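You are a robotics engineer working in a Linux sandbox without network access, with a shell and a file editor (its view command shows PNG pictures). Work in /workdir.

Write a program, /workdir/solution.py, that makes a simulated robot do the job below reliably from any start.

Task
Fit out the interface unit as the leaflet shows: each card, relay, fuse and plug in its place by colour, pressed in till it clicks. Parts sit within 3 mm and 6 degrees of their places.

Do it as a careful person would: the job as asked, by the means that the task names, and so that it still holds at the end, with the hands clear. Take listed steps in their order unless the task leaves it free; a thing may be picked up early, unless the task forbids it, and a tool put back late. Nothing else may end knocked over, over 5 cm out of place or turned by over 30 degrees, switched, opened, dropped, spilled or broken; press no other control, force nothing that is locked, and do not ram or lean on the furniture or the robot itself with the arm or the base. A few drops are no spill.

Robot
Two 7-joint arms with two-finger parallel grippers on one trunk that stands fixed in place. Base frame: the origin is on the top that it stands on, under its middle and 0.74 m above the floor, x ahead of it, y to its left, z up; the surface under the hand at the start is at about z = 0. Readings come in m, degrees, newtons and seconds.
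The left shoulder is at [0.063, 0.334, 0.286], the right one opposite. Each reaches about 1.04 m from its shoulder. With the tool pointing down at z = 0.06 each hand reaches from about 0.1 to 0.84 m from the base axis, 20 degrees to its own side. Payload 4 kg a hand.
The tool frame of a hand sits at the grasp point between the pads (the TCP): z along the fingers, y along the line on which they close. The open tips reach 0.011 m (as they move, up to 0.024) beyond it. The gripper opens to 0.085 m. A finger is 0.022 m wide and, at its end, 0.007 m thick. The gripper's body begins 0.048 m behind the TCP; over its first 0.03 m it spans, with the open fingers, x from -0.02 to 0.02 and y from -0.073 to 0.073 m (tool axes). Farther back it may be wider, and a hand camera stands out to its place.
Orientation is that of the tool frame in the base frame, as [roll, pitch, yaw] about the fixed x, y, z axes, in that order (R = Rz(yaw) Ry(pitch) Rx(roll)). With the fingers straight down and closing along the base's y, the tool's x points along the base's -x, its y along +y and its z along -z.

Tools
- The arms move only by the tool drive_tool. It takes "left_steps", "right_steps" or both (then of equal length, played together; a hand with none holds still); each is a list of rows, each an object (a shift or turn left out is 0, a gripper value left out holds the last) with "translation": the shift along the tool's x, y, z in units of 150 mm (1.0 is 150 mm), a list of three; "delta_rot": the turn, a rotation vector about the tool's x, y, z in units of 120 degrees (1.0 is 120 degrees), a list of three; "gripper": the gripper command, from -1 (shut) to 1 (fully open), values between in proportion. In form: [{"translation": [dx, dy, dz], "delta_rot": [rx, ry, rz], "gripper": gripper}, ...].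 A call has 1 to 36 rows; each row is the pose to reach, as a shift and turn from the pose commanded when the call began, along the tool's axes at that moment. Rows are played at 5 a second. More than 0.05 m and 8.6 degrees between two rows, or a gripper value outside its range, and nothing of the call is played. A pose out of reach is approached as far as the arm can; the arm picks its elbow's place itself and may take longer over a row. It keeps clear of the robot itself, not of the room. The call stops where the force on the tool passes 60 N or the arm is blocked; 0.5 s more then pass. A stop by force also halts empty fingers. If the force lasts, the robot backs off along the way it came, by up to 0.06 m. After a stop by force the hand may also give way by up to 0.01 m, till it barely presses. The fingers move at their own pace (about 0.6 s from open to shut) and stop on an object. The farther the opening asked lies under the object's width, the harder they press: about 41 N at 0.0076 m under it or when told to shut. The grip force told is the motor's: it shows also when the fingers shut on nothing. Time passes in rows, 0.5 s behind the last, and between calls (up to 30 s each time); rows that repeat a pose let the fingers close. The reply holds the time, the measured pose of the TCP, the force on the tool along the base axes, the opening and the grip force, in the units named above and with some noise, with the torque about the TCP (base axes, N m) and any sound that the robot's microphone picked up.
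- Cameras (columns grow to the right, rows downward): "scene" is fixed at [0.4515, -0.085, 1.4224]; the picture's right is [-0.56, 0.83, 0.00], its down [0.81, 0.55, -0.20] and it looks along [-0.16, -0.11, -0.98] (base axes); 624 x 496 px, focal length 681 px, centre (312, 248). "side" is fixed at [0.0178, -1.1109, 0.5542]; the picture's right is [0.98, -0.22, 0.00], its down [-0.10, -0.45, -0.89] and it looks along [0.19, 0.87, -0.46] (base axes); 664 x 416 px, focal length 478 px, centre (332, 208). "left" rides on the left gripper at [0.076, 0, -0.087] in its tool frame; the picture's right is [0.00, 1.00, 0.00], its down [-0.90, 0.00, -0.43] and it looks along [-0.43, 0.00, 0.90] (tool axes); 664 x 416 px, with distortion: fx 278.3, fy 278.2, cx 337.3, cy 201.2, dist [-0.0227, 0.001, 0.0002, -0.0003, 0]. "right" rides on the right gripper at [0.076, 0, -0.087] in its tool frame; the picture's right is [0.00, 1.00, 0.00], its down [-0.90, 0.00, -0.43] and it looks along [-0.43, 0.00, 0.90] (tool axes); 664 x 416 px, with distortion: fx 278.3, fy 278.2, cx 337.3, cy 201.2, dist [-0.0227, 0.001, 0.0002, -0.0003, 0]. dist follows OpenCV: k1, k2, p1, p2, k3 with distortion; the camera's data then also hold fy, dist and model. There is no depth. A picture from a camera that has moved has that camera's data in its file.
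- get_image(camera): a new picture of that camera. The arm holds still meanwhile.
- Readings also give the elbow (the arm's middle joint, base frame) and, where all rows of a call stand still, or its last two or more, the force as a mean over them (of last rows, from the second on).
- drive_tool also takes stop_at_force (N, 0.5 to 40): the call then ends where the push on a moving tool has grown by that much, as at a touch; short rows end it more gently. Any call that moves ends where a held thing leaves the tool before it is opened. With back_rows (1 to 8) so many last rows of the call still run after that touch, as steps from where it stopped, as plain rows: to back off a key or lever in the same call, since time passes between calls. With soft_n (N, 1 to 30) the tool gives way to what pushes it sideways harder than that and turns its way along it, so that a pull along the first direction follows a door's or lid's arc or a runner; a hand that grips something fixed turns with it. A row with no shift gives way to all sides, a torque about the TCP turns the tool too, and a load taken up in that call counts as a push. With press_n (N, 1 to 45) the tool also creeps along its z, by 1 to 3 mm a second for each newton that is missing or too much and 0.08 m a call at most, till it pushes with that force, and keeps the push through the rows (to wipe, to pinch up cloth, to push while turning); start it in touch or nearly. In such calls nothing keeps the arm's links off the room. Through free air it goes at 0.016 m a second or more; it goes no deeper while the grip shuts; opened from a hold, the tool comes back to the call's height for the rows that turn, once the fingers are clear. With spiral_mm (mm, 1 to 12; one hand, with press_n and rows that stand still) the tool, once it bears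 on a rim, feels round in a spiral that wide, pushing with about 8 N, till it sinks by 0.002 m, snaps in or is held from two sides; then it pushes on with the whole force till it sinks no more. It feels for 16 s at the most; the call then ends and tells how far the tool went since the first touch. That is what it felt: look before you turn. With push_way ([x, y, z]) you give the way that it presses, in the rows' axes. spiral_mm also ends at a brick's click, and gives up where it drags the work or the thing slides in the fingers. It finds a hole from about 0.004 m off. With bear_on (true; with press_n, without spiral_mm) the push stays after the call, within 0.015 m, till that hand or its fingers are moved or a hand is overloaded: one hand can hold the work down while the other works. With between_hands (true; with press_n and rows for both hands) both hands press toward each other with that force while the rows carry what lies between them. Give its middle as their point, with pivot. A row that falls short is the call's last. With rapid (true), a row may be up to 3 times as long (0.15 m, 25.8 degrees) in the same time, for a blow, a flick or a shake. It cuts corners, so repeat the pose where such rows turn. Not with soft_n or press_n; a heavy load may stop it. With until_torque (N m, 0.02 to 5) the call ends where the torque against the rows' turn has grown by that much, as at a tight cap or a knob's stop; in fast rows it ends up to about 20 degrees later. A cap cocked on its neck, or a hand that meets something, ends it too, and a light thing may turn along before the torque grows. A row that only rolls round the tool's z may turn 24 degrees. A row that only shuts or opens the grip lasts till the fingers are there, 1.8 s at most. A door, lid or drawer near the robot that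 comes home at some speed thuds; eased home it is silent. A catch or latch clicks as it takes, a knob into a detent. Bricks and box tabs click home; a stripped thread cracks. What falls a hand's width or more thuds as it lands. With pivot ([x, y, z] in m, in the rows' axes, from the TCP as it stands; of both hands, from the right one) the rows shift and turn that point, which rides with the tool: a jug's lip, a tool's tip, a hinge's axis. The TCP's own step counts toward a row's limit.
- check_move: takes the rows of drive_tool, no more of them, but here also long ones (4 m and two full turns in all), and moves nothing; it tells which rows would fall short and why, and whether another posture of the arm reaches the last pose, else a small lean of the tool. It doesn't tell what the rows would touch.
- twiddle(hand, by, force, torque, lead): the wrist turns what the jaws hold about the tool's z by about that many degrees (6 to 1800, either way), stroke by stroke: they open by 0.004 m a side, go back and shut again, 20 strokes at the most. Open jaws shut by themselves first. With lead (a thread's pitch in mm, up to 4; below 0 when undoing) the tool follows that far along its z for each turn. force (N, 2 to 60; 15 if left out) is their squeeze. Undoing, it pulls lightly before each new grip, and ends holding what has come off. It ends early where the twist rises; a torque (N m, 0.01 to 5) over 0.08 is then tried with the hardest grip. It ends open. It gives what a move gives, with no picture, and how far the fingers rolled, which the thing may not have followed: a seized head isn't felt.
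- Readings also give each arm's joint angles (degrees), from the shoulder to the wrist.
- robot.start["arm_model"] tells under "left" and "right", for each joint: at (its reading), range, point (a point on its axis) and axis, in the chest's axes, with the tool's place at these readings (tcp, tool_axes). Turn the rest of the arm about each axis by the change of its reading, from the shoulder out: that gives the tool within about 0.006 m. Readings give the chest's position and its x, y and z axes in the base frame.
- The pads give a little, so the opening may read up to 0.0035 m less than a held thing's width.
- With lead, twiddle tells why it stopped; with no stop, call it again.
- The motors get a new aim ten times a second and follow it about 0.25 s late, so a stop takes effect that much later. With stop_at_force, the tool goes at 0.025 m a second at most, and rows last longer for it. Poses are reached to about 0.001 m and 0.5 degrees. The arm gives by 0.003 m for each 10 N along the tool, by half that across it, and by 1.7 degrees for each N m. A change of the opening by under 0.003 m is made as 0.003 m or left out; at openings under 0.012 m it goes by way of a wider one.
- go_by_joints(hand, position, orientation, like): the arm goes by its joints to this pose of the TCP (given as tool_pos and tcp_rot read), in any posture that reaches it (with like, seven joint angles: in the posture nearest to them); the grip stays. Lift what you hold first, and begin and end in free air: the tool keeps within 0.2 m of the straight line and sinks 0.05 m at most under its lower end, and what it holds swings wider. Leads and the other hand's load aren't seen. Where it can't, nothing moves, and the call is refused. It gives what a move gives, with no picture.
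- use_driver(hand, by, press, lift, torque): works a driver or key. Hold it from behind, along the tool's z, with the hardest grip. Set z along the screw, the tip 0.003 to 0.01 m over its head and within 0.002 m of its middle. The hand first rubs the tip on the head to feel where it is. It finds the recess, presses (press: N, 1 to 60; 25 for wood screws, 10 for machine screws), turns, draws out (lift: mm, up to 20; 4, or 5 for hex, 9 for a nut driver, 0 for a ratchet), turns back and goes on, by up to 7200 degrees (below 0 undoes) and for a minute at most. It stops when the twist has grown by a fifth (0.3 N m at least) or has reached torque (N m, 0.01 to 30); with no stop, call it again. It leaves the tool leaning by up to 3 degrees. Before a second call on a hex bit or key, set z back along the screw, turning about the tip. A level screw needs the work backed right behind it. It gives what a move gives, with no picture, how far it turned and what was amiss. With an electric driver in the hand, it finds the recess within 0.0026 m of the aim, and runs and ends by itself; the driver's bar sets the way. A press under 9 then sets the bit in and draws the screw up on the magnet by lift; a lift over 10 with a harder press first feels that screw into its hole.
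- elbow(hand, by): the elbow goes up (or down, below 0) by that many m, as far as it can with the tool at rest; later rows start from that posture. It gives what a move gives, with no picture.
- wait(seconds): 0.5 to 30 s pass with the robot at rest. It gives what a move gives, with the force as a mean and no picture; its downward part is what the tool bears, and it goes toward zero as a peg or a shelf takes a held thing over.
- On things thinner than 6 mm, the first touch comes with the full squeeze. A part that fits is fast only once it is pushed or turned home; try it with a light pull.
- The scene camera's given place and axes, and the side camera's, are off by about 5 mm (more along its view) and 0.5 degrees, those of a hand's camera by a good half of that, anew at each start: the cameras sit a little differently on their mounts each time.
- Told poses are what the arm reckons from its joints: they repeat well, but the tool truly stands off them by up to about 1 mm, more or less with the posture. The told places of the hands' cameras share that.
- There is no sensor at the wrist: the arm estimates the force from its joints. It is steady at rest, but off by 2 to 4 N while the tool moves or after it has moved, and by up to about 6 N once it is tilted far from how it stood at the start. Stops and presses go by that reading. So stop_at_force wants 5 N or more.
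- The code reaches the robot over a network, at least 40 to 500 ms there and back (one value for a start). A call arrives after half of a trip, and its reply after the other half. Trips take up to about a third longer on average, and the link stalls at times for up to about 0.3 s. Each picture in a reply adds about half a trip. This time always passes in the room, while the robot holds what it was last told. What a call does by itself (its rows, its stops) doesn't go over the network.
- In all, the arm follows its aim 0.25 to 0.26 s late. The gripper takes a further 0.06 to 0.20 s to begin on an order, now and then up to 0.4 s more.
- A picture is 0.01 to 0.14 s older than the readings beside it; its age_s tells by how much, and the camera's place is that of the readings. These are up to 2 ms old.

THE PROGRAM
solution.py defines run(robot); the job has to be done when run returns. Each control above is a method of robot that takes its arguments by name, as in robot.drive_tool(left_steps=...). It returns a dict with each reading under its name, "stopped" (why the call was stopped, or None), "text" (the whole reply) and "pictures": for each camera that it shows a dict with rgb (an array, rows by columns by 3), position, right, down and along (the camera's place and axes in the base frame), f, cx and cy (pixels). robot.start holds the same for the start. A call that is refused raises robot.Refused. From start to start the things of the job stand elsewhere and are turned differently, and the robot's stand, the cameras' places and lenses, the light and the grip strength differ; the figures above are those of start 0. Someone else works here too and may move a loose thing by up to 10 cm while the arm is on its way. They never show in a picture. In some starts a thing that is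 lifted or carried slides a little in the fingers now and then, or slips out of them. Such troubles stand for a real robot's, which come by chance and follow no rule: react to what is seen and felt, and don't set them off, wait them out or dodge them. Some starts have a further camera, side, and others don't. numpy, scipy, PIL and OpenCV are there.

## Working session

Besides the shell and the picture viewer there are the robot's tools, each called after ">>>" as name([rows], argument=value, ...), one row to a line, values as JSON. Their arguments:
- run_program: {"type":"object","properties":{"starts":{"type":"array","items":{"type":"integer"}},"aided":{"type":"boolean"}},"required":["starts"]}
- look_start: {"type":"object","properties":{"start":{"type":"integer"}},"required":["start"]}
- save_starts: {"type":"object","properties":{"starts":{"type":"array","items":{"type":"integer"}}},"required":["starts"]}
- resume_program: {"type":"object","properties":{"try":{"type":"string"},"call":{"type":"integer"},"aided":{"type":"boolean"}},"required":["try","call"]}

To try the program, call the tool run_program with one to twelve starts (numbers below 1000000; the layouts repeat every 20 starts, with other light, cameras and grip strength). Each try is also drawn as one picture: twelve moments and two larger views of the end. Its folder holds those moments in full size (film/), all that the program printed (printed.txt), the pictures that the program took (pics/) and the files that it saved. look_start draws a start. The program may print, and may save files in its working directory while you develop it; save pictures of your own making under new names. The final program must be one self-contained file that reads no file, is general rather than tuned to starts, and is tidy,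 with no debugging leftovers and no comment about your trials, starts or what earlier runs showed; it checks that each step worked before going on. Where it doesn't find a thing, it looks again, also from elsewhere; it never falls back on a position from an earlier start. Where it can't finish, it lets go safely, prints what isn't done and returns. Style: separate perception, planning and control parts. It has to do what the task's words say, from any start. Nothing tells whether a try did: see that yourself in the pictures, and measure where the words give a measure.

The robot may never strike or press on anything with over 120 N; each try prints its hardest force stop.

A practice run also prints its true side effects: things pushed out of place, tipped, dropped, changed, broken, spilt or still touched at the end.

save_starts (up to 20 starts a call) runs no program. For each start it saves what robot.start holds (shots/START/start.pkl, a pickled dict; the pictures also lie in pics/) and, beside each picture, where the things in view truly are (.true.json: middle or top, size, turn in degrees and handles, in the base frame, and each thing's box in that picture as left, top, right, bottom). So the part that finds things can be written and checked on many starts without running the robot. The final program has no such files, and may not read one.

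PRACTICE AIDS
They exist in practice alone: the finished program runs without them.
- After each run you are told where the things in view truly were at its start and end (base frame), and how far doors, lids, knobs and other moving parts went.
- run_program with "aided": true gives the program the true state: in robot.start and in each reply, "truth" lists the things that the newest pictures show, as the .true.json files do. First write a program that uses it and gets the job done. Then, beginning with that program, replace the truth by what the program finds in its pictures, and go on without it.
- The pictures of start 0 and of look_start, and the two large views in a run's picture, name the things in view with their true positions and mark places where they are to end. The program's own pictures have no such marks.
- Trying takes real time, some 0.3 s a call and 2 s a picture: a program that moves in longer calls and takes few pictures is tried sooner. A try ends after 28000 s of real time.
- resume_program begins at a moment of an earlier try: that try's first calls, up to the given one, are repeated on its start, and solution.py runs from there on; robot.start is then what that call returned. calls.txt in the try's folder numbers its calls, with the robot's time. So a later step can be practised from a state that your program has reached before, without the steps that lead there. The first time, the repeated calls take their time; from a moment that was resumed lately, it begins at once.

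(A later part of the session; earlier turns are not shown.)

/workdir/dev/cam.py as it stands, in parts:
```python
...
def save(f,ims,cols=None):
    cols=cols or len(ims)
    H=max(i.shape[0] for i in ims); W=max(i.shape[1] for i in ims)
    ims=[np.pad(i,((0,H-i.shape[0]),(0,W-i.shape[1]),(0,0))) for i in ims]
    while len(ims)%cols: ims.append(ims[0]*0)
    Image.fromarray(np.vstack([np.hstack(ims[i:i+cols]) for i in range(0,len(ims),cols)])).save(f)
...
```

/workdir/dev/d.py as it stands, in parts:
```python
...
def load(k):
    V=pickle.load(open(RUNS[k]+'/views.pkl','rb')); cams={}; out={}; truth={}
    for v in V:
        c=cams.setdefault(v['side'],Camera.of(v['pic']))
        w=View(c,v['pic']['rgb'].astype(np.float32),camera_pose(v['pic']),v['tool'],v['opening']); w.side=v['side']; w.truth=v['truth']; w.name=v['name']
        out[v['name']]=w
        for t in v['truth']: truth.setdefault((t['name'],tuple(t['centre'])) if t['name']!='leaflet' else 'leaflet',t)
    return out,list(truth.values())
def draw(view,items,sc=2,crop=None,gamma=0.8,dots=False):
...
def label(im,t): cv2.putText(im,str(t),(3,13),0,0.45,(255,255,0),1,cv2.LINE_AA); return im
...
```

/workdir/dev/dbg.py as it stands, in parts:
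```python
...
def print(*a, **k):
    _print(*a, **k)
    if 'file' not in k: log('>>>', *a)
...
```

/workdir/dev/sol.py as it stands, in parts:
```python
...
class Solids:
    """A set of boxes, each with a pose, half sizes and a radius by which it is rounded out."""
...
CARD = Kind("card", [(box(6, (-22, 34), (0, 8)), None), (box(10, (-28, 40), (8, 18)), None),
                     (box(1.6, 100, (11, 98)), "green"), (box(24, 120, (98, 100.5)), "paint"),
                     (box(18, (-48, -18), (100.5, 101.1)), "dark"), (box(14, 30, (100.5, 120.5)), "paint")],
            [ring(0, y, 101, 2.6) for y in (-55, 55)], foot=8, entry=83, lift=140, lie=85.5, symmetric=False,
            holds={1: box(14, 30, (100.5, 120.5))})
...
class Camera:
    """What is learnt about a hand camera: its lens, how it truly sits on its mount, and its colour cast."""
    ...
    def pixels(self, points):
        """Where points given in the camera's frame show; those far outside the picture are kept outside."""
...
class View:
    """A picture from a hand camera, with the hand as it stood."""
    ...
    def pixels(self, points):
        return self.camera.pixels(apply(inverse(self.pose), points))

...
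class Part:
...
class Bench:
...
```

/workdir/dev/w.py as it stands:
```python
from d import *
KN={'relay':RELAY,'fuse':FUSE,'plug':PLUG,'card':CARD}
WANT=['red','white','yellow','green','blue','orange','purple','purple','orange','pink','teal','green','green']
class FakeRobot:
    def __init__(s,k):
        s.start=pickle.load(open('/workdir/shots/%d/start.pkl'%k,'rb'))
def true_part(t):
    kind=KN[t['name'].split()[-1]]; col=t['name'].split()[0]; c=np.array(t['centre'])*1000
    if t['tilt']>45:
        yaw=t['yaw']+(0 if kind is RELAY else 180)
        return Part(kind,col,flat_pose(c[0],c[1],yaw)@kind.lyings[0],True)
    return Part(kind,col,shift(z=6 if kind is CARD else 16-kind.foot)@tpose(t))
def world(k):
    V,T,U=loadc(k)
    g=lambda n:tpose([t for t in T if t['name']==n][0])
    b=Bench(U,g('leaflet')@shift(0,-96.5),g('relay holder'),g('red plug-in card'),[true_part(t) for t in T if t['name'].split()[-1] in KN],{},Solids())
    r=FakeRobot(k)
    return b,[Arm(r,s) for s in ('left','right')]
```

>>> run_program(starts=[80,81,83,84,85,87,88,90,92,95], aided=true)

```text
start 80: the program ran to its end; ended at 872 s after 377 calls; force stops 0; side effects: none; picture: runs/029_start80/film.png
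truly, at the start (base frame, m): red plug-in card middle [0.176, -0.005, 0.067], turned -100.0 degrees; white plug-in card middle [0.163, -0.084, 0.067], turned -100.0 degrees; yellow plug-in card middle [0.19, 0.074, 0.067], turned -100.0 degrees; green plug-in card middle [0.169, -0.044, 0.067], turned -100.0 degrees; blue plug-in card middle [0.183, 0.034, 0.067], turned -100.0 degrees; orange relay middle [0.363, -0.489, 0.03], turned -86.0 degrees; purple relay middle [0.357, -0.397, 0.03], turned -86.0 degrees; purple relay middle [0.36, -0.443, 0.03], turned -86.0 degrees; orange relay middle [0.391, -0.653, 0.011], turned 77.0 degrees; pink fuse middle [0.146, -0.535, 0.005], turned 64.0 degrees; teal fuse middle [0.296, -0.448, 0.022], turned -86.0 degrees; green terminal plug middle [0.203, -0.379, 0.008], turned 142.0 degrees; green terminal plug middle [0.202, -0.488, 0.008], turned 117.0 degrees; leaflet middle [0.595, -0.299, 0.133], turned -87.0 degrees; relay holder middle [0.33, -0.468, 0.008], turned -86.0 degrees
truly, at the end (base frame, m): red plug-in card middle [0.32, -0.039, 0.077], turned -90.0 degrees; white plug-in card middle [0.32, -0.065, 0.077], turned -90.0 degrees; yellow plug-in card middle [0.32, -0.09, 0.077], turned -90.0 degrees; green plug-in card middle [0.32, -0.115, 0.077], turned -90.0 degrees; blue plug-in card middle [0.029, -0.118, 0.009], turned 33.0 degrees; orange relay middle [0.438, -0.449, 0.011], turned -167.0 degrees; purple relay middle [0.341, -0.171, 0.033], turned 90.0 degrees; purple relay middle [0.373, -0.358, 0.022], turned 95.0 degrees; orange relay middle [0.213, -0.58, 0.011], turned -142.0 degrees; pink fuse middle [0.17, -0.545, 0.005], turned 17.0 degrees; teal fuse middle [0.136, -0.451, 0.005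], turned -132.0 degrees; green terminal plug middle [0.157, -0.249, 0.008], turned -125.0 degrees; green terminal plug middle [0.29, -0.303, 0.025], turned -90.0 degrees
not done: [4, 5, 6, 7, 8, 9, 10, 11, 12]

start 81: the program ran to its end; ended at 753 s after 303 calls; force stops 0; side effects: if relay3 on the floor; picture: runs/029_start81/film.png
truly, at the start (base frame, m): red plug-in card middle [0.227, 0.312, 0.067], turned -115.0 degrees; white plug-in card middle [0.193, 0.24, 0.067], turned -115.0 degrees; yellow plug-in card middle [0.261, 0.385, 0.067], turned -115.0 degrees; green plug-in card middle [0.21, 0.276, 0.067], turned -115.0 degrees; blue plug-in card middle [0.244, 0.349, 0.067], turned -115.0 degrees; orange relay middle [0.423, -0.345, 0.011], turned -78.0 degrees; purple relay middle [0.332, -0.221, 0.03], turned -90.0 degrees; purple relay middle [0.332, -0.267, 0.03], turned -90.0 degrees; orange relay middle [0.461, -0.444, 0.011], turned -103.0 degrees; pink fuse middle [0.189, -0.397, 0.005], turned 5.0 degrees; teal fuse middle [0.268, -0.267, 0.022], turned -90.0 degrees; green terminal plug middle [0.268, -0.221, 0.022], turned -90.0 degrees; green terminal plug middle [0.184, -0.266, 0.008], turned -141.0 degrees; leaflet middle [0.554, -0.055, 0.133], turned -106.0 degrees; relay holder middle [0.3, -0.29, 0.008], turned -90.0 degrees
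truly, at the end (base frame, m): red plug-in card middle [0.242, 0.283, 0.098], turned -118.0 degrees; white plug-in card middle [0.193, 0.24, 0.067], turned -115.0 degrees; yellow plug-in card middle [0.32, 0.11, 0.077], turned -90.0 degrees; green plug-in card middle [0.21, 0.276, 0.066], turned -115.0 degrees; blue plug-in card middle [0.244, 0.349, 0.067], turned -115.0 degrees; orange relay middle [0.412, -0.497, 0.011], turned -35.0 degrees; purple relay middle [0.304, -0.047, 0.036], turned 0.0 degrees; purple relay middle [0.355, -0.162, 0.011], turned -16.0 degrees; orange relay middle [0.809, -0.964, -0.726], turned 19.0 degrees; pink fuse middle [0.501, -0.562, 0.005], turned -25.0 degrees; teal fuse middle [0.194, -0.146, 0.016], turned -93.0 degrees; green terminal plug middle [0.28, -0.09, 0.042], turned -90.0 degrees; green terminal plug middle [0.178, -0.245, 0.008], turned -52.0 degrees
not done: [0, 1, 3, 4, 5, 6, 7, 8, 9, 10, 11, 12]

start 83: the program ran to its end; ended at 801 s after 356 calls; force stops 0; side effects: none; picture: runs/029_start83/film.png
truly, at the start (base frame, m): red plug-in card middle [0.355, 0.546, 0.067], turned -86.0 degrees; white plug-in card middle [0.361, 0.466, 0.067], turned -86.0 degrees; yellow plug-in card middle [0.35, 0.626, 0.067], turned -86.0 degrees; green plug-in card middle [0.358, 0.506, 0.067], turned -86.0 degrees; blue plug-in card middle [0.352, 0.586, 0.067], turned -86.0 degrees; orange relay middle [0.332, -0.113, 0.03], turned -90.0 degrees; purple relay middle [0.399, -0.02, 0.011], turned -149.0 degrees; purple relay middle [0.332, -0.067, 0.03], turned -90.0 degrees; orange relay middle [0.337, -0.203, 0.011], turned 158.0 degrees; pink fuse middle [0.131, -0.204, 0.005],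 turned -148.0 degrees; teal fuse middle [0.131, -0.017, 0.005], turned -50.0 degrees; green terminal plug middle [0.181, 0.101, 0.008], turned -177.0 degrees; green terminal plug middle [0.101, -0.095, 0.008], turned 137.0 degrees; card holder middle [0.355, 0.548, 0.02], turned -86.0 degrees; leaflet middle [0.581, -0.003, 0.133], turned -91.0 degrees; relay holder middle [0.3, -0.09, 0.008], turned -90.0 degrees
truly, at the end (base frame, m): red plug-in card middle [0.32, 0.361, 0.077], turned -90.0 degrees; white plug-in card middle [0.144, 0.131, 0.016], turned 104.0 degrees; yellow plug-in card middle [0.297, 0.442, 0.038], turned -108.0 degrees; green plug-in card middle [0.357, 0.511, 0.066], turned -86.0 degrees; blue plug-in card middle [0.305, 0.284, 0.12], turned -150.0 degrees; orange relay middle [0.37, 0.127, 0.044], turned 23.0 degrees; purple relay middle [0.456, 0.051, 0.014], turned -140.0 degrees; purple relay middle [0.102, 0.229, 0.014], turned -75.0 degrees; orange relay middle [0.443, -0.296, 0.011], turned 168.0 degrees; pink fuse middle [0.191, -0.119, 0.005], turned 78.0 degrees; teal fuse middle [0.211, -0.269, 0.005], turned -82.0 degrees; green terminal plug middle [0.18, 0.1, 0.008], turned -108.0 degrees; green terminal plug middle [0.192, -0.032, 0.008], turned -46.0 degrees
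not done: [1, 2, 3, 4, 5, 6, 7, 8, 9, 10, 11, 12]

start 84: the program ran to its end; ended at 777 s after 325 calls; force stops 0; side effects: if relay1 on the floor; picture: runs/029_start84/film.png
truly, at the start (base frame, m): red plug-in card middle [0.214, 0.557, 0.067], turned -59.0 degrees; white plug-in card middle [0.255, 0.488, 0.067], turned -59.0 degrees; yellow plug-in card middle [0.173, 0.625, 0.067], turned -59.0 degrees; green plug-in card middle [0.235, 0.523, 0.067], turned -59.0 degrees; blue plug-in card middle [0.193, 0.591, 0.067], turned -59.0 degrees; orange relay middle [0.401, -0.091, 0.011], turned 72.0 degrees; purple relay middle [0.42, 0.002, 0.011], turned 76.0 degrees; purple relay middle [0.332, -0.067, 0.03], turned -90.0 degrees; orange relay middle [0.24, -0.288, 0.011], turned 100.0 degrees; pink fuse middle [0.218, -0.157, 0.005], turned 147.0 degrees; teal fuse middle [0.268, -0.067, 0.022], turned -90.0 degrees; green terminal plug middle [0.121, 0.088, 0.008], turned 70.0 degrees; green terminal plug middle [0.268, -0.113, 0.022], turned -90.0 degrees; leaflet middle [0.573, 0.059, 0.133], turned -93.0 degrees; card holder middle [0.213, 0.558, 0.02], turned -59.0 degrees; relay holder middle [0.3, -0.09, 0.008], turned -90.0 degrees
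truly, at the end (base frame, m): red plug-in card middle [0.615, 0.283, 0.012], turned -154.0 degrees; white plug-in card middle [0.32, 0.335, 0.077], turned -90.0 degrees; yellow plug-in card middle [0.243, 0.559, 0.096], turned -67.0 degrees; green plug-in card middle [0.235, 0.521, 0.066], turned -59.0 degrees; blue plug-in card middle [0.193, 0.59, 0.067], turned -59.0 degrees; orange relay middle [0.414, 0.143, 0.022], turned 169.0 degrees; purple relay middle [0.07, -0.608, -0.726], turned -103.0 degrees; purple relay middle [0.354, 0.158, 0.047], turned -90.0 degrees; orange relay middle [0.329, -0.139, 0.027], turned 41.0 degrees; pink fuse middle [0.431, -0.235, 0.005], turned -8.0 degrees; teal fuse middle [0.28, 0.158, 0.033], turned -90.0 degrees; green terminal plug middle [0.424, -0.132, 0.008], turned -6.0 degrees; green terminal plug middle [0.28, 0.118, 0.033], turned -89.0 degrees
not done: [0, 2, 3, 4, 5, 7, 8, 9, 12]

start 85: the program ran to its end; ended at 764 s after 293 calls; force stops 0; side effects: none; picture: runs/029_start85/film.png
truly, at the start (base frame, m): red plug-in card middle [0.431, 0.428, 0.067], turned -87.0 degrees; white plug-in card middle [0.435, 0.349, 0.067], turned -87.0 degrees; yellow plug-in card middle [0.426, 0.508, 0.067], turned -87.0 degrees; green plug-in card middle [0.433, 0.388, 0.067], turned -87.0 degrees; blue plug-in card middle [0.428, 0.468, 0.067], turned -87.0 degrees; orange relay middle [0.407, -0.206, 0.011], turned -165.0 degrees; purple relay middle [0.237, -0.102, 0.03], turned -76.0 degrees; purple relay middle [0.395, -0.114, 0.011], turned -97.0 degrees; orange relay middle [0.368, -0.318, 0.011], turned -75.0 degrees; pink fuse middle [0.208, -0.252, 0.022], turned -76.0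 degrees; teal fuse middle [0.186, -0.162, 0.022], turned -76.0 degrees; green terminal plug middle [0.175, -0.118, 0.022], turned -76.0 degrees; green terminal plug middle [0.197, -0.207, 0.022], turned -76.0 degrees; leaflet middle [0.574, -0.095, 0.133], turned -89.0 degrees; card holder middle [0.431, 0.43, 0.02], turned -87.0 degrees; relay holder middle [0.223, -0.177, 0.008], turned -76.0 degrees
truly, at the end (base frame, m): red plug-in card middle [0.32, 0.261, 0.077], turned -90.0 degrees; white plug-in card middle [0.32, 0.235, 0.077], turned -90.0 degrees; yellow plug-in card middle [0.32, 0.21, 0.077], turned -90.0 degrees; green plug-in card middle [0.32, 0.185, 0.077], turned -90.0 degrees; blue plug-in card middle [0.32, 0.159, 0.077], turned -90.0 degrees; orange relay middle [0.354, 0.098, 0.047], turned -91.0 degrees; purple relay middle [0.322, -0.066, 0.015], turned -90.0 degrees; purple relay middle [0.474, -0.337, 0.014], turned 156.0 degrees; orange relay middle [0.383, -0.273, 0.011], turned -65.0 degrees; pink fuse middle [0.221, -0.18, 0.031], turned -65.0 degrees; teal fuse middle [0.186, -0.162, 0.022], turned -76.0 degrees; green terminal plug middle [0.214, -0.027, 0.014], turned -99.0 degrees; green terminal plug middle [0.197, -0.207, 0.022], turned -76.0 degrees
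not done: [6, 7, 8, 9, 10, 11, 12]

start 87: the program ran to its end; ended at 764 s after 329 calls; force stops 0; side effects: none; picture: runs/029_start87/film.png
truly, at the start (base frame, m): red plug-in card middle [0.204, 0.124, 0.067], turned -115.0 degrees; white plug-in card middle [0.17, 0.051, 0.067], turned -115.0 degrees; yellow plug-in card middle [0.238, 0.196, 0.067], turned -115.0 degrees; green plug-in card middle [0.187, 0.088, 0.067], turned -115.0 degrees; blue plug-in card middle [0.221, 0.16, 0.067], turned -115.0 degrees; orange relay middle [0.285, -0.496, 0.03], turned -120.0 degrees; purple relay middle [0.416, -0.4, 0.011], turned -85.0 degrees; purple relay middle [0.308, -0.456, 0.03], turned -120.0 degrees; orange relay middle [0.438, -0.568, 0.011], turned 42.0 degrees; pink fuse middle [0.201, -0.624, 0.005], turned -67.0 degrees; teal fuse middle [0.252, -0.425, 0.022], turned -120.0 degrees; green terminal plug middle [0.275, -0.385, 0.022], turned -120.0 degrees; green terminal plug middle [0.23, -0.465, 0.022], turned -120.0 degrees; relay holder middle [0.269, -0.461, 0.008], turned -120.0 degrees; leaflet middle [0.592, -0.322, 0.133], turned -93.0 degrees; card holder middle [0.204, 0.125, 0.02], turned -115.0 degrees
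truly, at the end (base frame, m): red plug-in card middle [0.32, -0.039, 0.077], turned -90.0 degrees; white plug-in card middle [0.32, -0.064, 0.077], turned -90.0 degrees; yellow plug-in card middle [0.32, -0.09, 0.077], turned -90.0 degrees; green plug-in card middle [0.32, -0.115, 0.077], turned -90.0 degrees; blue plug-in card middle [0.219, 0.16, 0.067], turned -115.0 degrees; orange relay middle [0.363, -0.246, 0.055], turned -90.0 degrees; purple relay middle [0.223, -0.356, 0.018], turned 129.0 degrees; purple relay middle [0.357, -0.272, 0.055], turned -94.0 degrees; orange relay middle [0.484, -0.595, 0.011], turned 80.0 degrees; pink fuse middle [0.371, -0.688, 0.005], turned -148.0 degrees; teal fuse middle [0.285, -0.263, 0.024], turned -90.0 degrees; green terminal plug middle [0.208, -0.399, 0.014], turned 151.0 degrees; green terminal plug middle [0.28, -0.322, 0.033], turned -89.0 degrees
not done: [4, 5, 6, 7, 8, 9, 10, 11]

start 88: the program ran to its end; ended at 841 s after 369 calls; force stops 0; side effects: none; picture: runs/029_start88/film.png
truly, at the start (base frame, m): red plug-in card middle [0.206, 0.153, 0.067], turned -117.0 degrees; white plug-in card middle [0.169, 0.082, 0.067], turned -117.0 degrees; yellow plug-in card middle [0.243, 0.224, 0.067], turned -117.0 degrees; green plug-in card middle [0.187, 0.117, 0.067], turned -117.0 degrees; blue plug-in card middle [0.224, 0.188, 0.067], turned -117.0 degrees; orange relay middle [0.357, -0.508, 0.03], turned -90.0 degrees; purple relay middle [0.357, -0.416, 0.03], turned -90.0 degrees; purple relay middle [0.357, -0.462, 0.03], turned -90.0 degrees; orange relay middle [0.336, -0.648, 0.011], turned -70.0 degrees; pink fuse middle [0.217, -0.551, 0.005], turned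 -45.0 degrees; teal fuse middle [0.122, -0.381, 0.005], turned 95.0 degrees; green terminal plug middle [0.217, -0.426, 0.008], turned -134.0 degrees; green terminal plug middle [0.293, -0.508, 0.022], turned -90.0 degrees; leaflet middle [0.536, -0.432, 0.133], turned -82.0 degrees; relay holder middle [0.325, -0.485, 0.008], turned -90.0 degrees
truly, at the end (base frame, m): red plug-in card middle [0.32, -0.039, 0.077], turned -90.0 degrees; white plug-in card middle [0.32, -0.064, 0.077], turned -90.0 degrees; yellow plug-in card middle [0.32, -0.09, 0.077], turned -90.0 degrees; green plug-in card middle [0.252, -0.001, 0.063], turned -76.0 degrees; blue plug-in card middle [0.32, -0.141, 0.077], turned -90.0 degrees; orange relay middle [0.414, -0.457, 0.011], turned -9.0 degrees; purple relay middle [0.349, -0.32, 0.044], turned -40.0 degrees; purple relay middle [0.336, -0.375, 0.022], turned -5.0 degrees; orange relay middle [0.427, -0.509, 0.014], turned -67.0 degrees; pink fuse middle [0.282, -0.64, 0.005], turned -91.0 degrees; teal fuse middle [0.28, -0.242, 0.033], turned -89.0 degrees; green terminal plug middle [0.201, -0.34, 0.008], turned 72.0 degrees; green terminal plug middle [0.212, -0.373, 0.008], turned 152.0 degrees
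not done: [3, 5, 6, 7, 8, 9, 11, 12]

start 90: the program ran to its end; ended at 885 s after 347 calls; force stops 0; side effects: none; picture: runs/029_start90/film.png
truly, at the start (base frame, m): red plug-in card middle [0.227, 0.461, 0.067], turned -67.0 degrees; white plug-in card middle [0.258, 0.387, 0.067], turned -67.0 degrees; yellow plug-in card middle [0.196, 0.535, 0.067], turned -67.0 degrees; green plug-in card middle [0.243, 0.424, 0.067], turned -67.0 degrees; blue plug-in card middle [0.212, 0.498, 0.067], turned -67.0 degrees; orange relay middle [0.441, -0.154, 0.011], turned 87.0 degrees; purple relay middle [0.332, -0.121, 0.03], turned -90.0 degrees; purple relay middle [0.332, -0.167, 0.03], turned -90.0 degrees; orange relay middle [0.45, -0.262, 0.011], turned -118.0 degrees; pink fuse middle [0.108, -0.248, 0.005], turned 39.0 degrees; teal fuse middle [0.109, -0.123, 0.005], turned -116.0 degrees; green terminal plug middle [0.098, -0.034, 0.008], turned -42.0 degrees; green terminal plug middle [0.268, -0.213, 0.022], turned -90.0 degrees; relay holder middle [0.3, -0.19, 0.008], turned -90.0 degrees; leaflet middle [0.59, 0.043, 0.133], turned -90.0 degrees; card holder middle [0.227, 0.462, 0.02], turned -67.0 degrees
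truly, at the end (base frame, m): red plug-in card middle [0.291, 0.343, 0.035], turned -66.0 degrees; white plug-in card middle [0.255, 0.391, 0.066], turned -67.0 degrees; yellow plug-in card middle [0.296, 0.335, 0.048], turned 114.0 degrees; green plug-in card middle [0.242, 0.424, 0.067], turned -67.0 degrees; blue plug-in card middle [0.32, 0.159, 0.077], turned -90.0 degrees; orange relay middle [0.398, -0.1, 0.011], turned 116.0 degrees; purple relay middle [0.3, -0.022, 0.038], turned 180.0 degrees; purple relay middle [0.354, 0.018, 0.047], turned -89.0 degrees; orange relay middle [0.533, -0.331, 0.011], turned 163.0 degrees; pink fuse middle [0.16, -0.142, 0.005], turned -95.0 degrees; teal fuse middle [0.373, -0.062, 0.015], turned -56.0 degrees; green terminal plug middle [0.342, -0.111, 0.024], turned 83.0 degrees; green terminal plug middle [0.272, 0.033, 0.032], turned 90.0 degrees
not done: [0, 1, 2, 3, 5, 6, 8, 9, 10, 11, 12]

start 92: the program ran to its end; ended at 913 s after 368 calls; force stops 0; side effects: none; picture: runs/029_start92/film.png
truly, at the start (base frame, m): red plug-in card middle [0.261, 0.371, 0.067], turned -96.0 degrees; white plug-in card middle [0.252, 0.291, 0.067], turned -96.0 degrees; yellow plug-in card middle [0.269, 0.45, 0.067], turned -96.0 degrees; green plug-in card middle [0.257, 0.331, 0.067], turned -96.0 degrees; blue plug-in card middle [0.265, 0.411, 0.067], turned -96.0 degrees; orange relay middle [0.334, -0.293, 0.011], turned 101.0 degrees; purple relay middle [0.368, -0.159, 0.011], turned 12.0 degrees; purple relay middle [0.264, -0.169, 0.03], turned -94.0 degrees; orange relay middle [0.393, -0.258, 0.011], turned -146.0 degrees; pink fuse middle [0.168, -0.377, 0.005], turned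 134.0 degrees; teal fuse middle [0.2, -0.164, 0.022], turned -94.0 degrees; green terminal plug middle [0.204, -0.118, 0.022], turned -94.0 degrees; green terminal plug middle [0.197, -0.21, 0.022], turned -94.0 degrees; leaflet middle [0.582, -0.121, 0.133], turned -90.0 degrees; relay holder middle [0.23, -0.189, 0.008], turned -94.0 degrees; card holder middle [0.261, 0.373, 0.02], turned -96.0 degrees
truly, at the end (base frame, m): red plug-in card middle [0.52, 0.544, 0.055], turned -26.0 degrees; white plug-in card middle [0.32, 0.185, 0.077], turned -90.0 degrees; yellow plug-in card middle [0.32, 0.16, 0.077], turned -90.0 degrees; green plug-in card middle [0.32, 0.135, 0.077], turned -90.0 degrees; blue plug-in card middle [0.385, 0.326, 0.009], turned -113.0 degrees; orange relay middle [0.366, -0.131, 0.011], turned -170.0 degrees; purple relay middle [0.368, -0.159, 0.011], turned -17.0 degrees; purple relay middle [0.295, -0.05, 0.034], turned -90.0 degrees; orange relay middle [0.406, -0.477, 0.011], turned 142.0 degrees; pink fuse middle [0.455, -0.078, 0.005], turned -139.0 degrees; teal fuse middle [0.304, -0.016, 0.025], turned -109.0 degrees; green terminal plug middle [0.221, -0.102, 0.031], turned -89.0 degrees; green terminal plug middle [0.323, -0.144, 0.008], turned 32.0 degrees
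not done: [0, 4, 5, 6, 7, 8, 9, 10, 11, 12]

start 95: the program ran to its end; ended at 659 s after 298 calls; force stops 0; side effects: none; picture: runs/029_start95/film.png
truly, at the start (base frame, m): red plug-in card middle [0.31, 0.315, 0.067], turned -123.0 degrees; white plug-in card middle [0.266, 0.248, 0.067], turned -123.0 degrees; yellow plug-in card middle [0.354, 0.381, 0.067], turned -123.0 degrees; green plug-in card middle [0.288, 0.281, 0.067], turned -123.0 degrees; blue plug-in card middle [0.332, 0.348, 0.067], turned -123.0 degrees; orange relay middle [0.368, -0.294, 0.03], turned -97.0 degrees; purple relay middle [0.379, -0.203, 0.03], turned -97.0 degrees; purple relay middle [0.373, -0.249, 0.03], turned -97.0 degrees; orange relay middle [0.437, -0.424, 0.011], turned 120.0 degrees; pink fuse middle [0.226, -0.34, 0.005], turned 176.0 degrees; teal fuse middle [0.31, -0.241, 0.022], turned -97.0 degrees; green terminal plug middle [0.139, -0.123, 0.008], turned -86.0 degrees; green terminal plug middle [0.304, -0.286, 0.022], turned -97.0 degrees; leaflet middle [0.537, -0.134, 0.133], turned -94.0 degrees; relay holder middle [0.339, -0.267, 0.008], turned -97.0 degrees; card holder middle [0.311, 0.316, 0.02], turned -123.0 degrees
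truly, at the end (base frame, m): red plug-in card middle [0.32, 0.161, 0.077], turned -90.0 degrees; white plug-in card middle [0.32, 0.136, 0.077], turned -90.0 degrees; yellow plug-in card middle [0.32, 0.11, 0.077], turned -90.0 degrees; green plug-in card middle [0.32, 0.085, 0.077], turned -90.0 degrees; blue plug-in card middle [0.32, 0.059, 0.077], turned -90.0 degrees; orange relay middle [0.41, -0.157, 0.014], turned -82.0 degrees; purple relay middle [0.377, -0.217, 0.033], turned -97.0 degrees; purple relay middle [0.374, -0.25, 0.03], turned -98.0 degrees; orange relay middle [0.422, -0.423, 0.011], turned -143.0 degrees; pink fuse middle [0.259, -0.277, 0.005], turned 177.0 degrees; teal fuse middle [0.28, -0.042, 0.033], turned -90.0 degrees; green terminal plug middle [0.2, -0.098, 0.014], turned 12.0 degrees; green terminal plug middle [0.333, -0.24, 0.03], turned -95.0 degrees
not done: [5, 6, 7, 8, 9, 11, 12]
```

```bash
cd /workdir; grep -h "DROP\|END\|skip\|Error" runs/029*/log.txt | cut -c8-170 | sed 's/\.[0-9]*\([] ]\)/\1/g;s/  */ /g'
```

```text
#163 DROP blue card [301 -92 239] -> [ 29 -118 9] tilt 85 unit [ -65 -291 9 ] holder [-370 -276 9 ]
#188 DROP orange relay [ 384 -434 103] -> [ 438 -449 11] tilt 90 unit [266 116 11 ] holder [-12 109 11 ]
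#215 DROP purple relay [ 356 -246 115] -> [ 341 -171 33] tilt 180 unit [-11 20 33 ] holder [-296 31 33 ]
#244 DROP purple relay [ 376 -412 102] -> [ 373 -358 22] tilt 180 unit [175 52 22 ] holder [-107 50 22 ]
#272 DROP orange relay [ 289 -459 92] -> [ 213 -580 11] tilt 90 unit [ 397 -108 11 ] holder [ 103 -124 11 ]
#297 DROP pink fuse [ 180 -505 77] -> [ 170 -545 5] tilt 87 unit [ 362 -151 5 ] holder [ 65 -164 5 ]
#323 DROP teal fuse [ 305 -408 93 ] -> [ 136 -451 5] tilt 87 unit [ 268 -185 5 ] holder [ -30 -192 5 ]
#343 skip the green plug does not click into its socket
#373 DROP green plug [ 262 -323 88] -> [ 157 -249 8] tilt 90 unit [ 66 -163 8 ] holder [-230 -157 8 ]
#375 END cpu 80 rss 308
#81 DROP red card [246 291 209] -> [242 283 98] tilt 20 unit [-264 -77 98 ] holder [-574 -54 98 ]
#81 skip no white card can be reached
#99 skip no green card can be reached
#99 skip no blue card can be reached
#115 skip no camera can get to look at a place
#144 DROP purple relay [356 -68 112] -> [304 -47 36] tilt 82 unit [ 65 -15 36 ] holder [-243 5 36 ]
#172 DROP purple relay [ 356 -134 114] -> [ 355 -162 11] tilt 90 unit [180 35 11 ] holder [-128 56 11 ]
#195 DROP orange relay [ 405 -301 129] -> [ 412 -497 11] tilt 90 unit [514 93 11 ] holder [206 111 11 ]
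#219 DROP pink fuse [ 475 -510 73] -> [ 501 -562 5] tilt 87 unit [579 182 5 ] holder [272 200 5 ]
#246 DROP teal fuse [ 298 -159 96] -> [ 194 -146 16] tilt 180 unit [ 164 -125 16 ] holder [-145 -104 16 ]
#273 DROP green plug [279 -89 101] -> [280 -90 42] tilt 0 unit [108 -39 42 ] holder [-200 -18 42 ]
#301 DROP green plug [ 208 -248 74] -> [ 178 -245 8] tilt 90 unit [ 263 -140 8 ] holder [ -46 -121 8 ]
#303 END cpu 81 rss 315
#118 DROP white card [328 345 225] -> [145 129 16] tilt 96 unit [ 89 -175 16 ] holder [-218 -156 16 ]
#143 DROP yellow card [361 383 218] -> [297 442 38] tilt 80 unit [-224 -24 38 ] holder [-532 -6 38 ]
#165 DROP blue card [364 339 216] -> [305 284 120] tilt 83 unit [-66 -15 120 ] holder [-374 2 120 ]
#190 DROP orange relay [383 90 115] -> [371 126 44] tilt 90 unit [91 50 44 ] holder [-216 69 44 ]
#217 DROP purple relay [355 152 115] -> [102 229 14] tilt 90 unit [ -10 -218 14 ] holder [-318 -200 14 ]
#245 DROP purple relay [389 76 97] -> [456 51 14] tilt 90 unit [165 136 14 ] holder [-142 154 14 ]
#272 DROP orange relay [ 396 -272 80] -> [ 443 -296 11] tilt 90 unit [512 124 11 ] holder [204 143 11 ]
#296 DROP pink fuse [ 119 -147 64] -> [ 191 -119 5] tilt 87 unit [ 337 -127 5 ] holder [ 29 -109 5 ]
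#321 DROP teal fuse [ 210 -271 76] -> [ 211 -269 5] tilt 87 unit [ 487 -107 5 ] holder [179 -88 5 ]
#346 DROP green plug [190 3 69] -> [192 -32 8] tilt 90 unit [ 250 -127 8 ] holder [ -57 -108 8 ]
#354 skip the fingers met something on their way down to the green plug
#356 END cpu 91 rss 398
#101 DROP red card [318 375 216] -> [615 283 12] tilt 85 unit [-65 294 12 ] holder [-373 314 12]
#142 DROP yellow card [234 578 208] -> [243 559 96] tilt 24 unit [-341 -77 96 ] holder [-648 -58 96 ]
#142 skip no green card can be reached
#142 skip no blue card can be reached
#172 DROP orange relay [ 319 -147 81] -> [ 329 -139 27] tilt 90 unit [356 8 27 ] holder [49 28 27 ]
#204 skip no camera can get to look at a place
#228 DROP orange relay [564 87 424] -> [414 143 22] tilt 180 unit [74 93 22 ] holder [-232 113 22 ]
#258 DROP pink fuse [ 407 -192 74] -> [ 431 -235 5] tilt 87 unit [452 110 5 ] holder [145 130 5 ]
#321 DROP green plug [ 418 -130 77] -> [ 424 -132 8] tilt 90 unit [349 103 8 ] holder [ 42 123 8 ]
#324 END cpu 84 rss 396
#187 DROP purple relay [263 -77 104] -> [322 -66 15] tilt 70 unit [184 3 15 ] holder [-82 123 15 ]
#214 DROP purple relay [ 527 -292 246] -> [ 474 -337 14] tilt 90 unit [454 156 14 ] holder [216 206 14 ]
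#238 DROP orange relay [ 366 -222 65 ] -> [ 383 -273 11] tilt 90 unit [391 65 11 ] holder [132 133 11 ]
#268 DROP pink fuse [ 273 -152 102] -> [ 221 -180 31] tilt 88 unit [298 -97 31 ] holder [ 4 -2 31]
#292 DROP green plug [242 -28 97] -> [214 -27 14] tilt 90 unit [ 145 -104 14 ] holder [-146 27 14 ]
#293 END cpu 76 rss 397
#138 skip the blue card has slipped out of the fingers
#164 DROP orange relay [ 364 -245 113] -> [ 363 -246 55] tilt 0 unit [64 42 55 ] holder [-232 -24 55 ]
#187 DROP purple relay [ 359 -272 114 ] -> [ 357 -272 55] tilt 0 unit [90 36 55 ] holder [-207 -16 55 ]
#213 DROP purple relay [ 369 -324 97] -> [ 226 -356 18] tilt 70 unit [173 -95 18 ] holder [-69 -89 18 ]
#238 DROP orange relay [ 484 -602 81 ] -> [ 484 -595 11] tilt 90 unit [413 162 11 ] holder [ 11 253 11 ]
#261 DROP pink fuse [ 369 -689 75] -> [ 371 -688 5] tilt 87 unit [506 48 5 ] holder [147 200 5 ]
#287 DROP teal fuse [ 285 -260 100] -> [ 285 -263 24] tilt 41 unit [ 81 -35 24 ] holder [-179 -83 24 ]
#312 DROP green plug [ 278 -367 93] -> [ 208 -399 14] tilt 90 unit [ 216 -113 14 ] holder [-23 -83 14 ]
#329 END cpu 77 rss 314
#138 DROP green card [280 8 214] -> [252 -1 63] tilt 24 unit [-181 -69 63 ] holder [-485 -74 63 ]
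#185 DROP orange relay [ 375 -463 102] -> [ 414 -457 11] tilt 90 unit [274 93 11 ] holder [-29 88 11 ]
#216 DROP purple relay [ 366 -300 110] -> [ 348 -321 44] tilt 90 unit [138 27 44 ] holder [-165 22 44 ]
#244 DROP purple relay [ 369 -383 106] -> [ 336 -375 22] tilt 180 unit [192 15 22 ] holder [-111 10 22 ]
#268 DROP orange relay [ 370 -532 70] -> [ 427 -509 14] tilt 90 unit [326 106 14 ] holder [ 22 101 14 ]
#293 DROP pink fuse [ 267 -634 75] -> [ 282 -640 5] tilt 87 unit [457 -38 5 ] holder [153 -43 5 ]
#336 DROP green plug [ 300 -330 98] -> [ 212 -372 8] tilt 90 unit [ 189 -108 8 ] holder [-114 -113 8 ]
#367 DROP green plug [ 190 -333 50] -> [ 201 -340 8] tilt 90 unit [ 157 -119 8 ] holder [-146 -124 8 ]
#369 END cpu 82 rss 327
#88 DROP red card [296 374 212] -> [292 344 35] tilt 56 unit [-226 -26 35 ] holder [-533 -4 35 ]
#114 DROP yellow card [306 423 210] -> [295 335 48] tilt 123 unit [-217 -23 48 ] holder [-524 -1 48 ]
#161 DROP orange relay [ 413 -121 76] -> [397 -99 11] tilt 90 unit [217 75 11 ] holder [-90 97 11 ]
#187 DROP purple relay [355 -24 109] -> [300 -22 38] tilt 115 unit [139 -20 38 ] holder [-167 1 38 ]
#238 DROP orange relay [ 545 -349 59] -> [ 533 -331 11] tilt 90 unit [450 210 11 ] holder [142 232 11 ]
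#265 DROP pink fuse [ 161 -147 57] -> [ 160 -142 5] tilt 87 unit [ 259 -161 5 ] holder [ -48 -139 5 ]
#294 DROP teal fuse [353 -46 174] -> [373 -62 15] tilt 88 unit [180 51 15 ] holder [-127 73 15 ]
#318 DROP green plug [281 15 101 ] -> [272 33 32] tilt 132 unit [ 84 -48 32 ] holder [-222 -26 32 ]
#345 DROP green plug [ 341 -110 78] -> [ 342 -111 24] tilt 90 unit [229 20 24 ] holder [-78 42 24 ]
#347 END cpu 89 rss 402
#86 DROP red card [302 304 211] -> [520 544 55] tilt 83 unit [-476 200 55 ] holder [-752 235 55 ]
#174 DROP blue card [301 333 220 ] -> [385 326 9] tilt 85 unit [-258 65 9 ] holder [-525 117 9 ]
#200 DROP orange relay [ 342 -147 91] -> [ 365 -131 11] tilt 90 unit [198 45 11 ] holder [-68 130 11 ]
#226 DROP purple relay [324 -76 110 ] -> [325 -74 55] tilt 0 unit [141 5 55 ] holder [-121 86 55 ]
#250 DROP orange relay [ 439 -419 80] -> [ 406 -477 11] tilt 90 unit [544 85 11 ] holder [274 197 11]
#283 DROP pink fuse [384 -29 81] -> [455 -78 5] tilt 87 unit [146 135 5 ] holder [-127 216 5 ]
#311 DROP teal fuse [277 -1 101] -> [304 -16 25] tilt 87 unit [ 83 -15 25 ] holder [-178 61 25 ]
#337 DROP green plug [ 220 -103 93] -> [ 221 -102 31] tilt 0 unit [169 -98 31 ] holder [-86 -15 31 ]
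#365 DROP green plug [278 -75 100] -> [ 323 -144 8] tilt 90 unit [211 3 8 ] holder [-52 89 8 ]
#367 END cpu 84 rss 394
#163 DROP orange relay [ 394 -153 108] -> [ 410 -157 14] tilt 90 unit [175 89 14 ] holder [-117 56 14 ]
#166 skip the purple relay is not where it was
#168 skip the purple relay is not where it was
#194 DROP orange relay [ 453 -419 283] -> [ 422 -423 11] tilt 90 unit [441 99 11 ] holder [144 101 11 ]
#226 DROP pink fuse [ 204 -321 143] -> [ 259 -277 5] tilt 87 unit [294 -62 5 ] holder [ 20 -78 5 ]
#268 DROP green plug [ 306 -243 97] -> [ 333 -240 30] tilt 90 unit [258 11 30 ] holder [-25 -9 30 ]
#295 DROP green plug [ 227 -112 110] -> [200 -98 14] tilt 90 unit [ 115 -120 14 ] holder [-150 -159 14 ]
#298 END cpu 84 rss 392
```

```bash
cd /workdir/dev; grep -B8 "skip the green plug does not click" ../runs/029_start80/log.txt | cut -c1-200; cat > dd.py <<'E'
from w import *
def drops(pattern='029'):
    out=[]
    for f in sorted(glob.glob('/workdir/runs/%s*/drops.pkl'%pattern)):
        for d in pickle.load(open(f,'rb')):
            d['V']=[View(Camera(**v['cam']),v['image'],v['told'],v['tool'],v['opening']) for v in d['views']]
            d['K']=KN[d['kind']]; d['c']=np.array(d['truth']['centre'])*1000; d['start']=int(f.split('start')[1].split('/')[0])
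            d['B']=Bench(d['unit'],d['leaflet'],d['holder'],d['rack'],[Part(KN[k],c,p,l) for k,c,p,l in d['parts']],{n:Part(KN[k],c,p) for n,(k,c,p) in d['fitted'].items()},Solids())
            out.append(d)
    return out
def crop(v,c,half,size=200,items=()):
    uv=v.pixels(c); sc=size/2/half
    im=draw(v,list(items),sc); p=((uv+.5)*sc).astype(int)
    im=cv2.copyMakeBorder(im,size,size,size,size,0); p=np.clip(p,0,[im.shape[1]-2*size,im.shape[0]-2*size])
    return im[p[1]+size//2:p[1]+size//2+size,p[0]+size//2:p[0]+size//2+size].copy()
if __name__=='__main__':
    D=drops(); print(len(D))
    ims=[label(crop(d['V'][0],d['c'],55),'%d z%d t%d'%(i,d['c'][2],d['truth']['tilt'])) for i,d in enumerate(D) if d['K'] is not CARD and d['c'][2]>14.5]
    save('/workdir/view/a.png',ims,7)
    ims=[label(crop(d['V'][0],d['c'],130,280),'%d z%d t%d'%(i,d['c'][2],d['truth']['tilt'])) for i,d in enumerate(D) if d['K'] is CARD]
    save('/workdir/view/b.png',ims,4)
E
python3 dd.py
```

```text
 726.4 #331   REFUSED right it found no way there; nothing moved
 745.5 #335 held green plug sup 0.32 agr 0.95 seen 0.77 moved [ 0.6 -0.7  0.9  0.  -0.  -0. ] truth [ 0.7 -1.3 -1.7]
 745.5 #335    SLIDE true [-1.6 -0.   1. ] fit [ 0.6 -0.7  0.9] g [-7.7  0.   6.4]
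 745.5 #335  sight [ 0.8 -0.1  0.4]
 751.8 #339   press 18.0  [-0.2 -0.2 -0.2] F [-0.1, -3.9, 17.5] w 26.7 None 
 759.0 #340   press 36.0 3 [ 8.2 -2.5 -0.5] F [-1.8, 3.1, 8.7] w 26.7 None 
 775.8 #341   press 36.0 3 [-3.8  0.7 -0.2] F [-0.6, -3.3, 8.2] w 26.7 None 
 792.6 #342   press 45.0 5 [ 4.6 -3.3 -0.4] F [-0.1, 2.9, 9.2] w 26.7 None 
 794.2 #343 skip the green plug does not click into its socket
75
```

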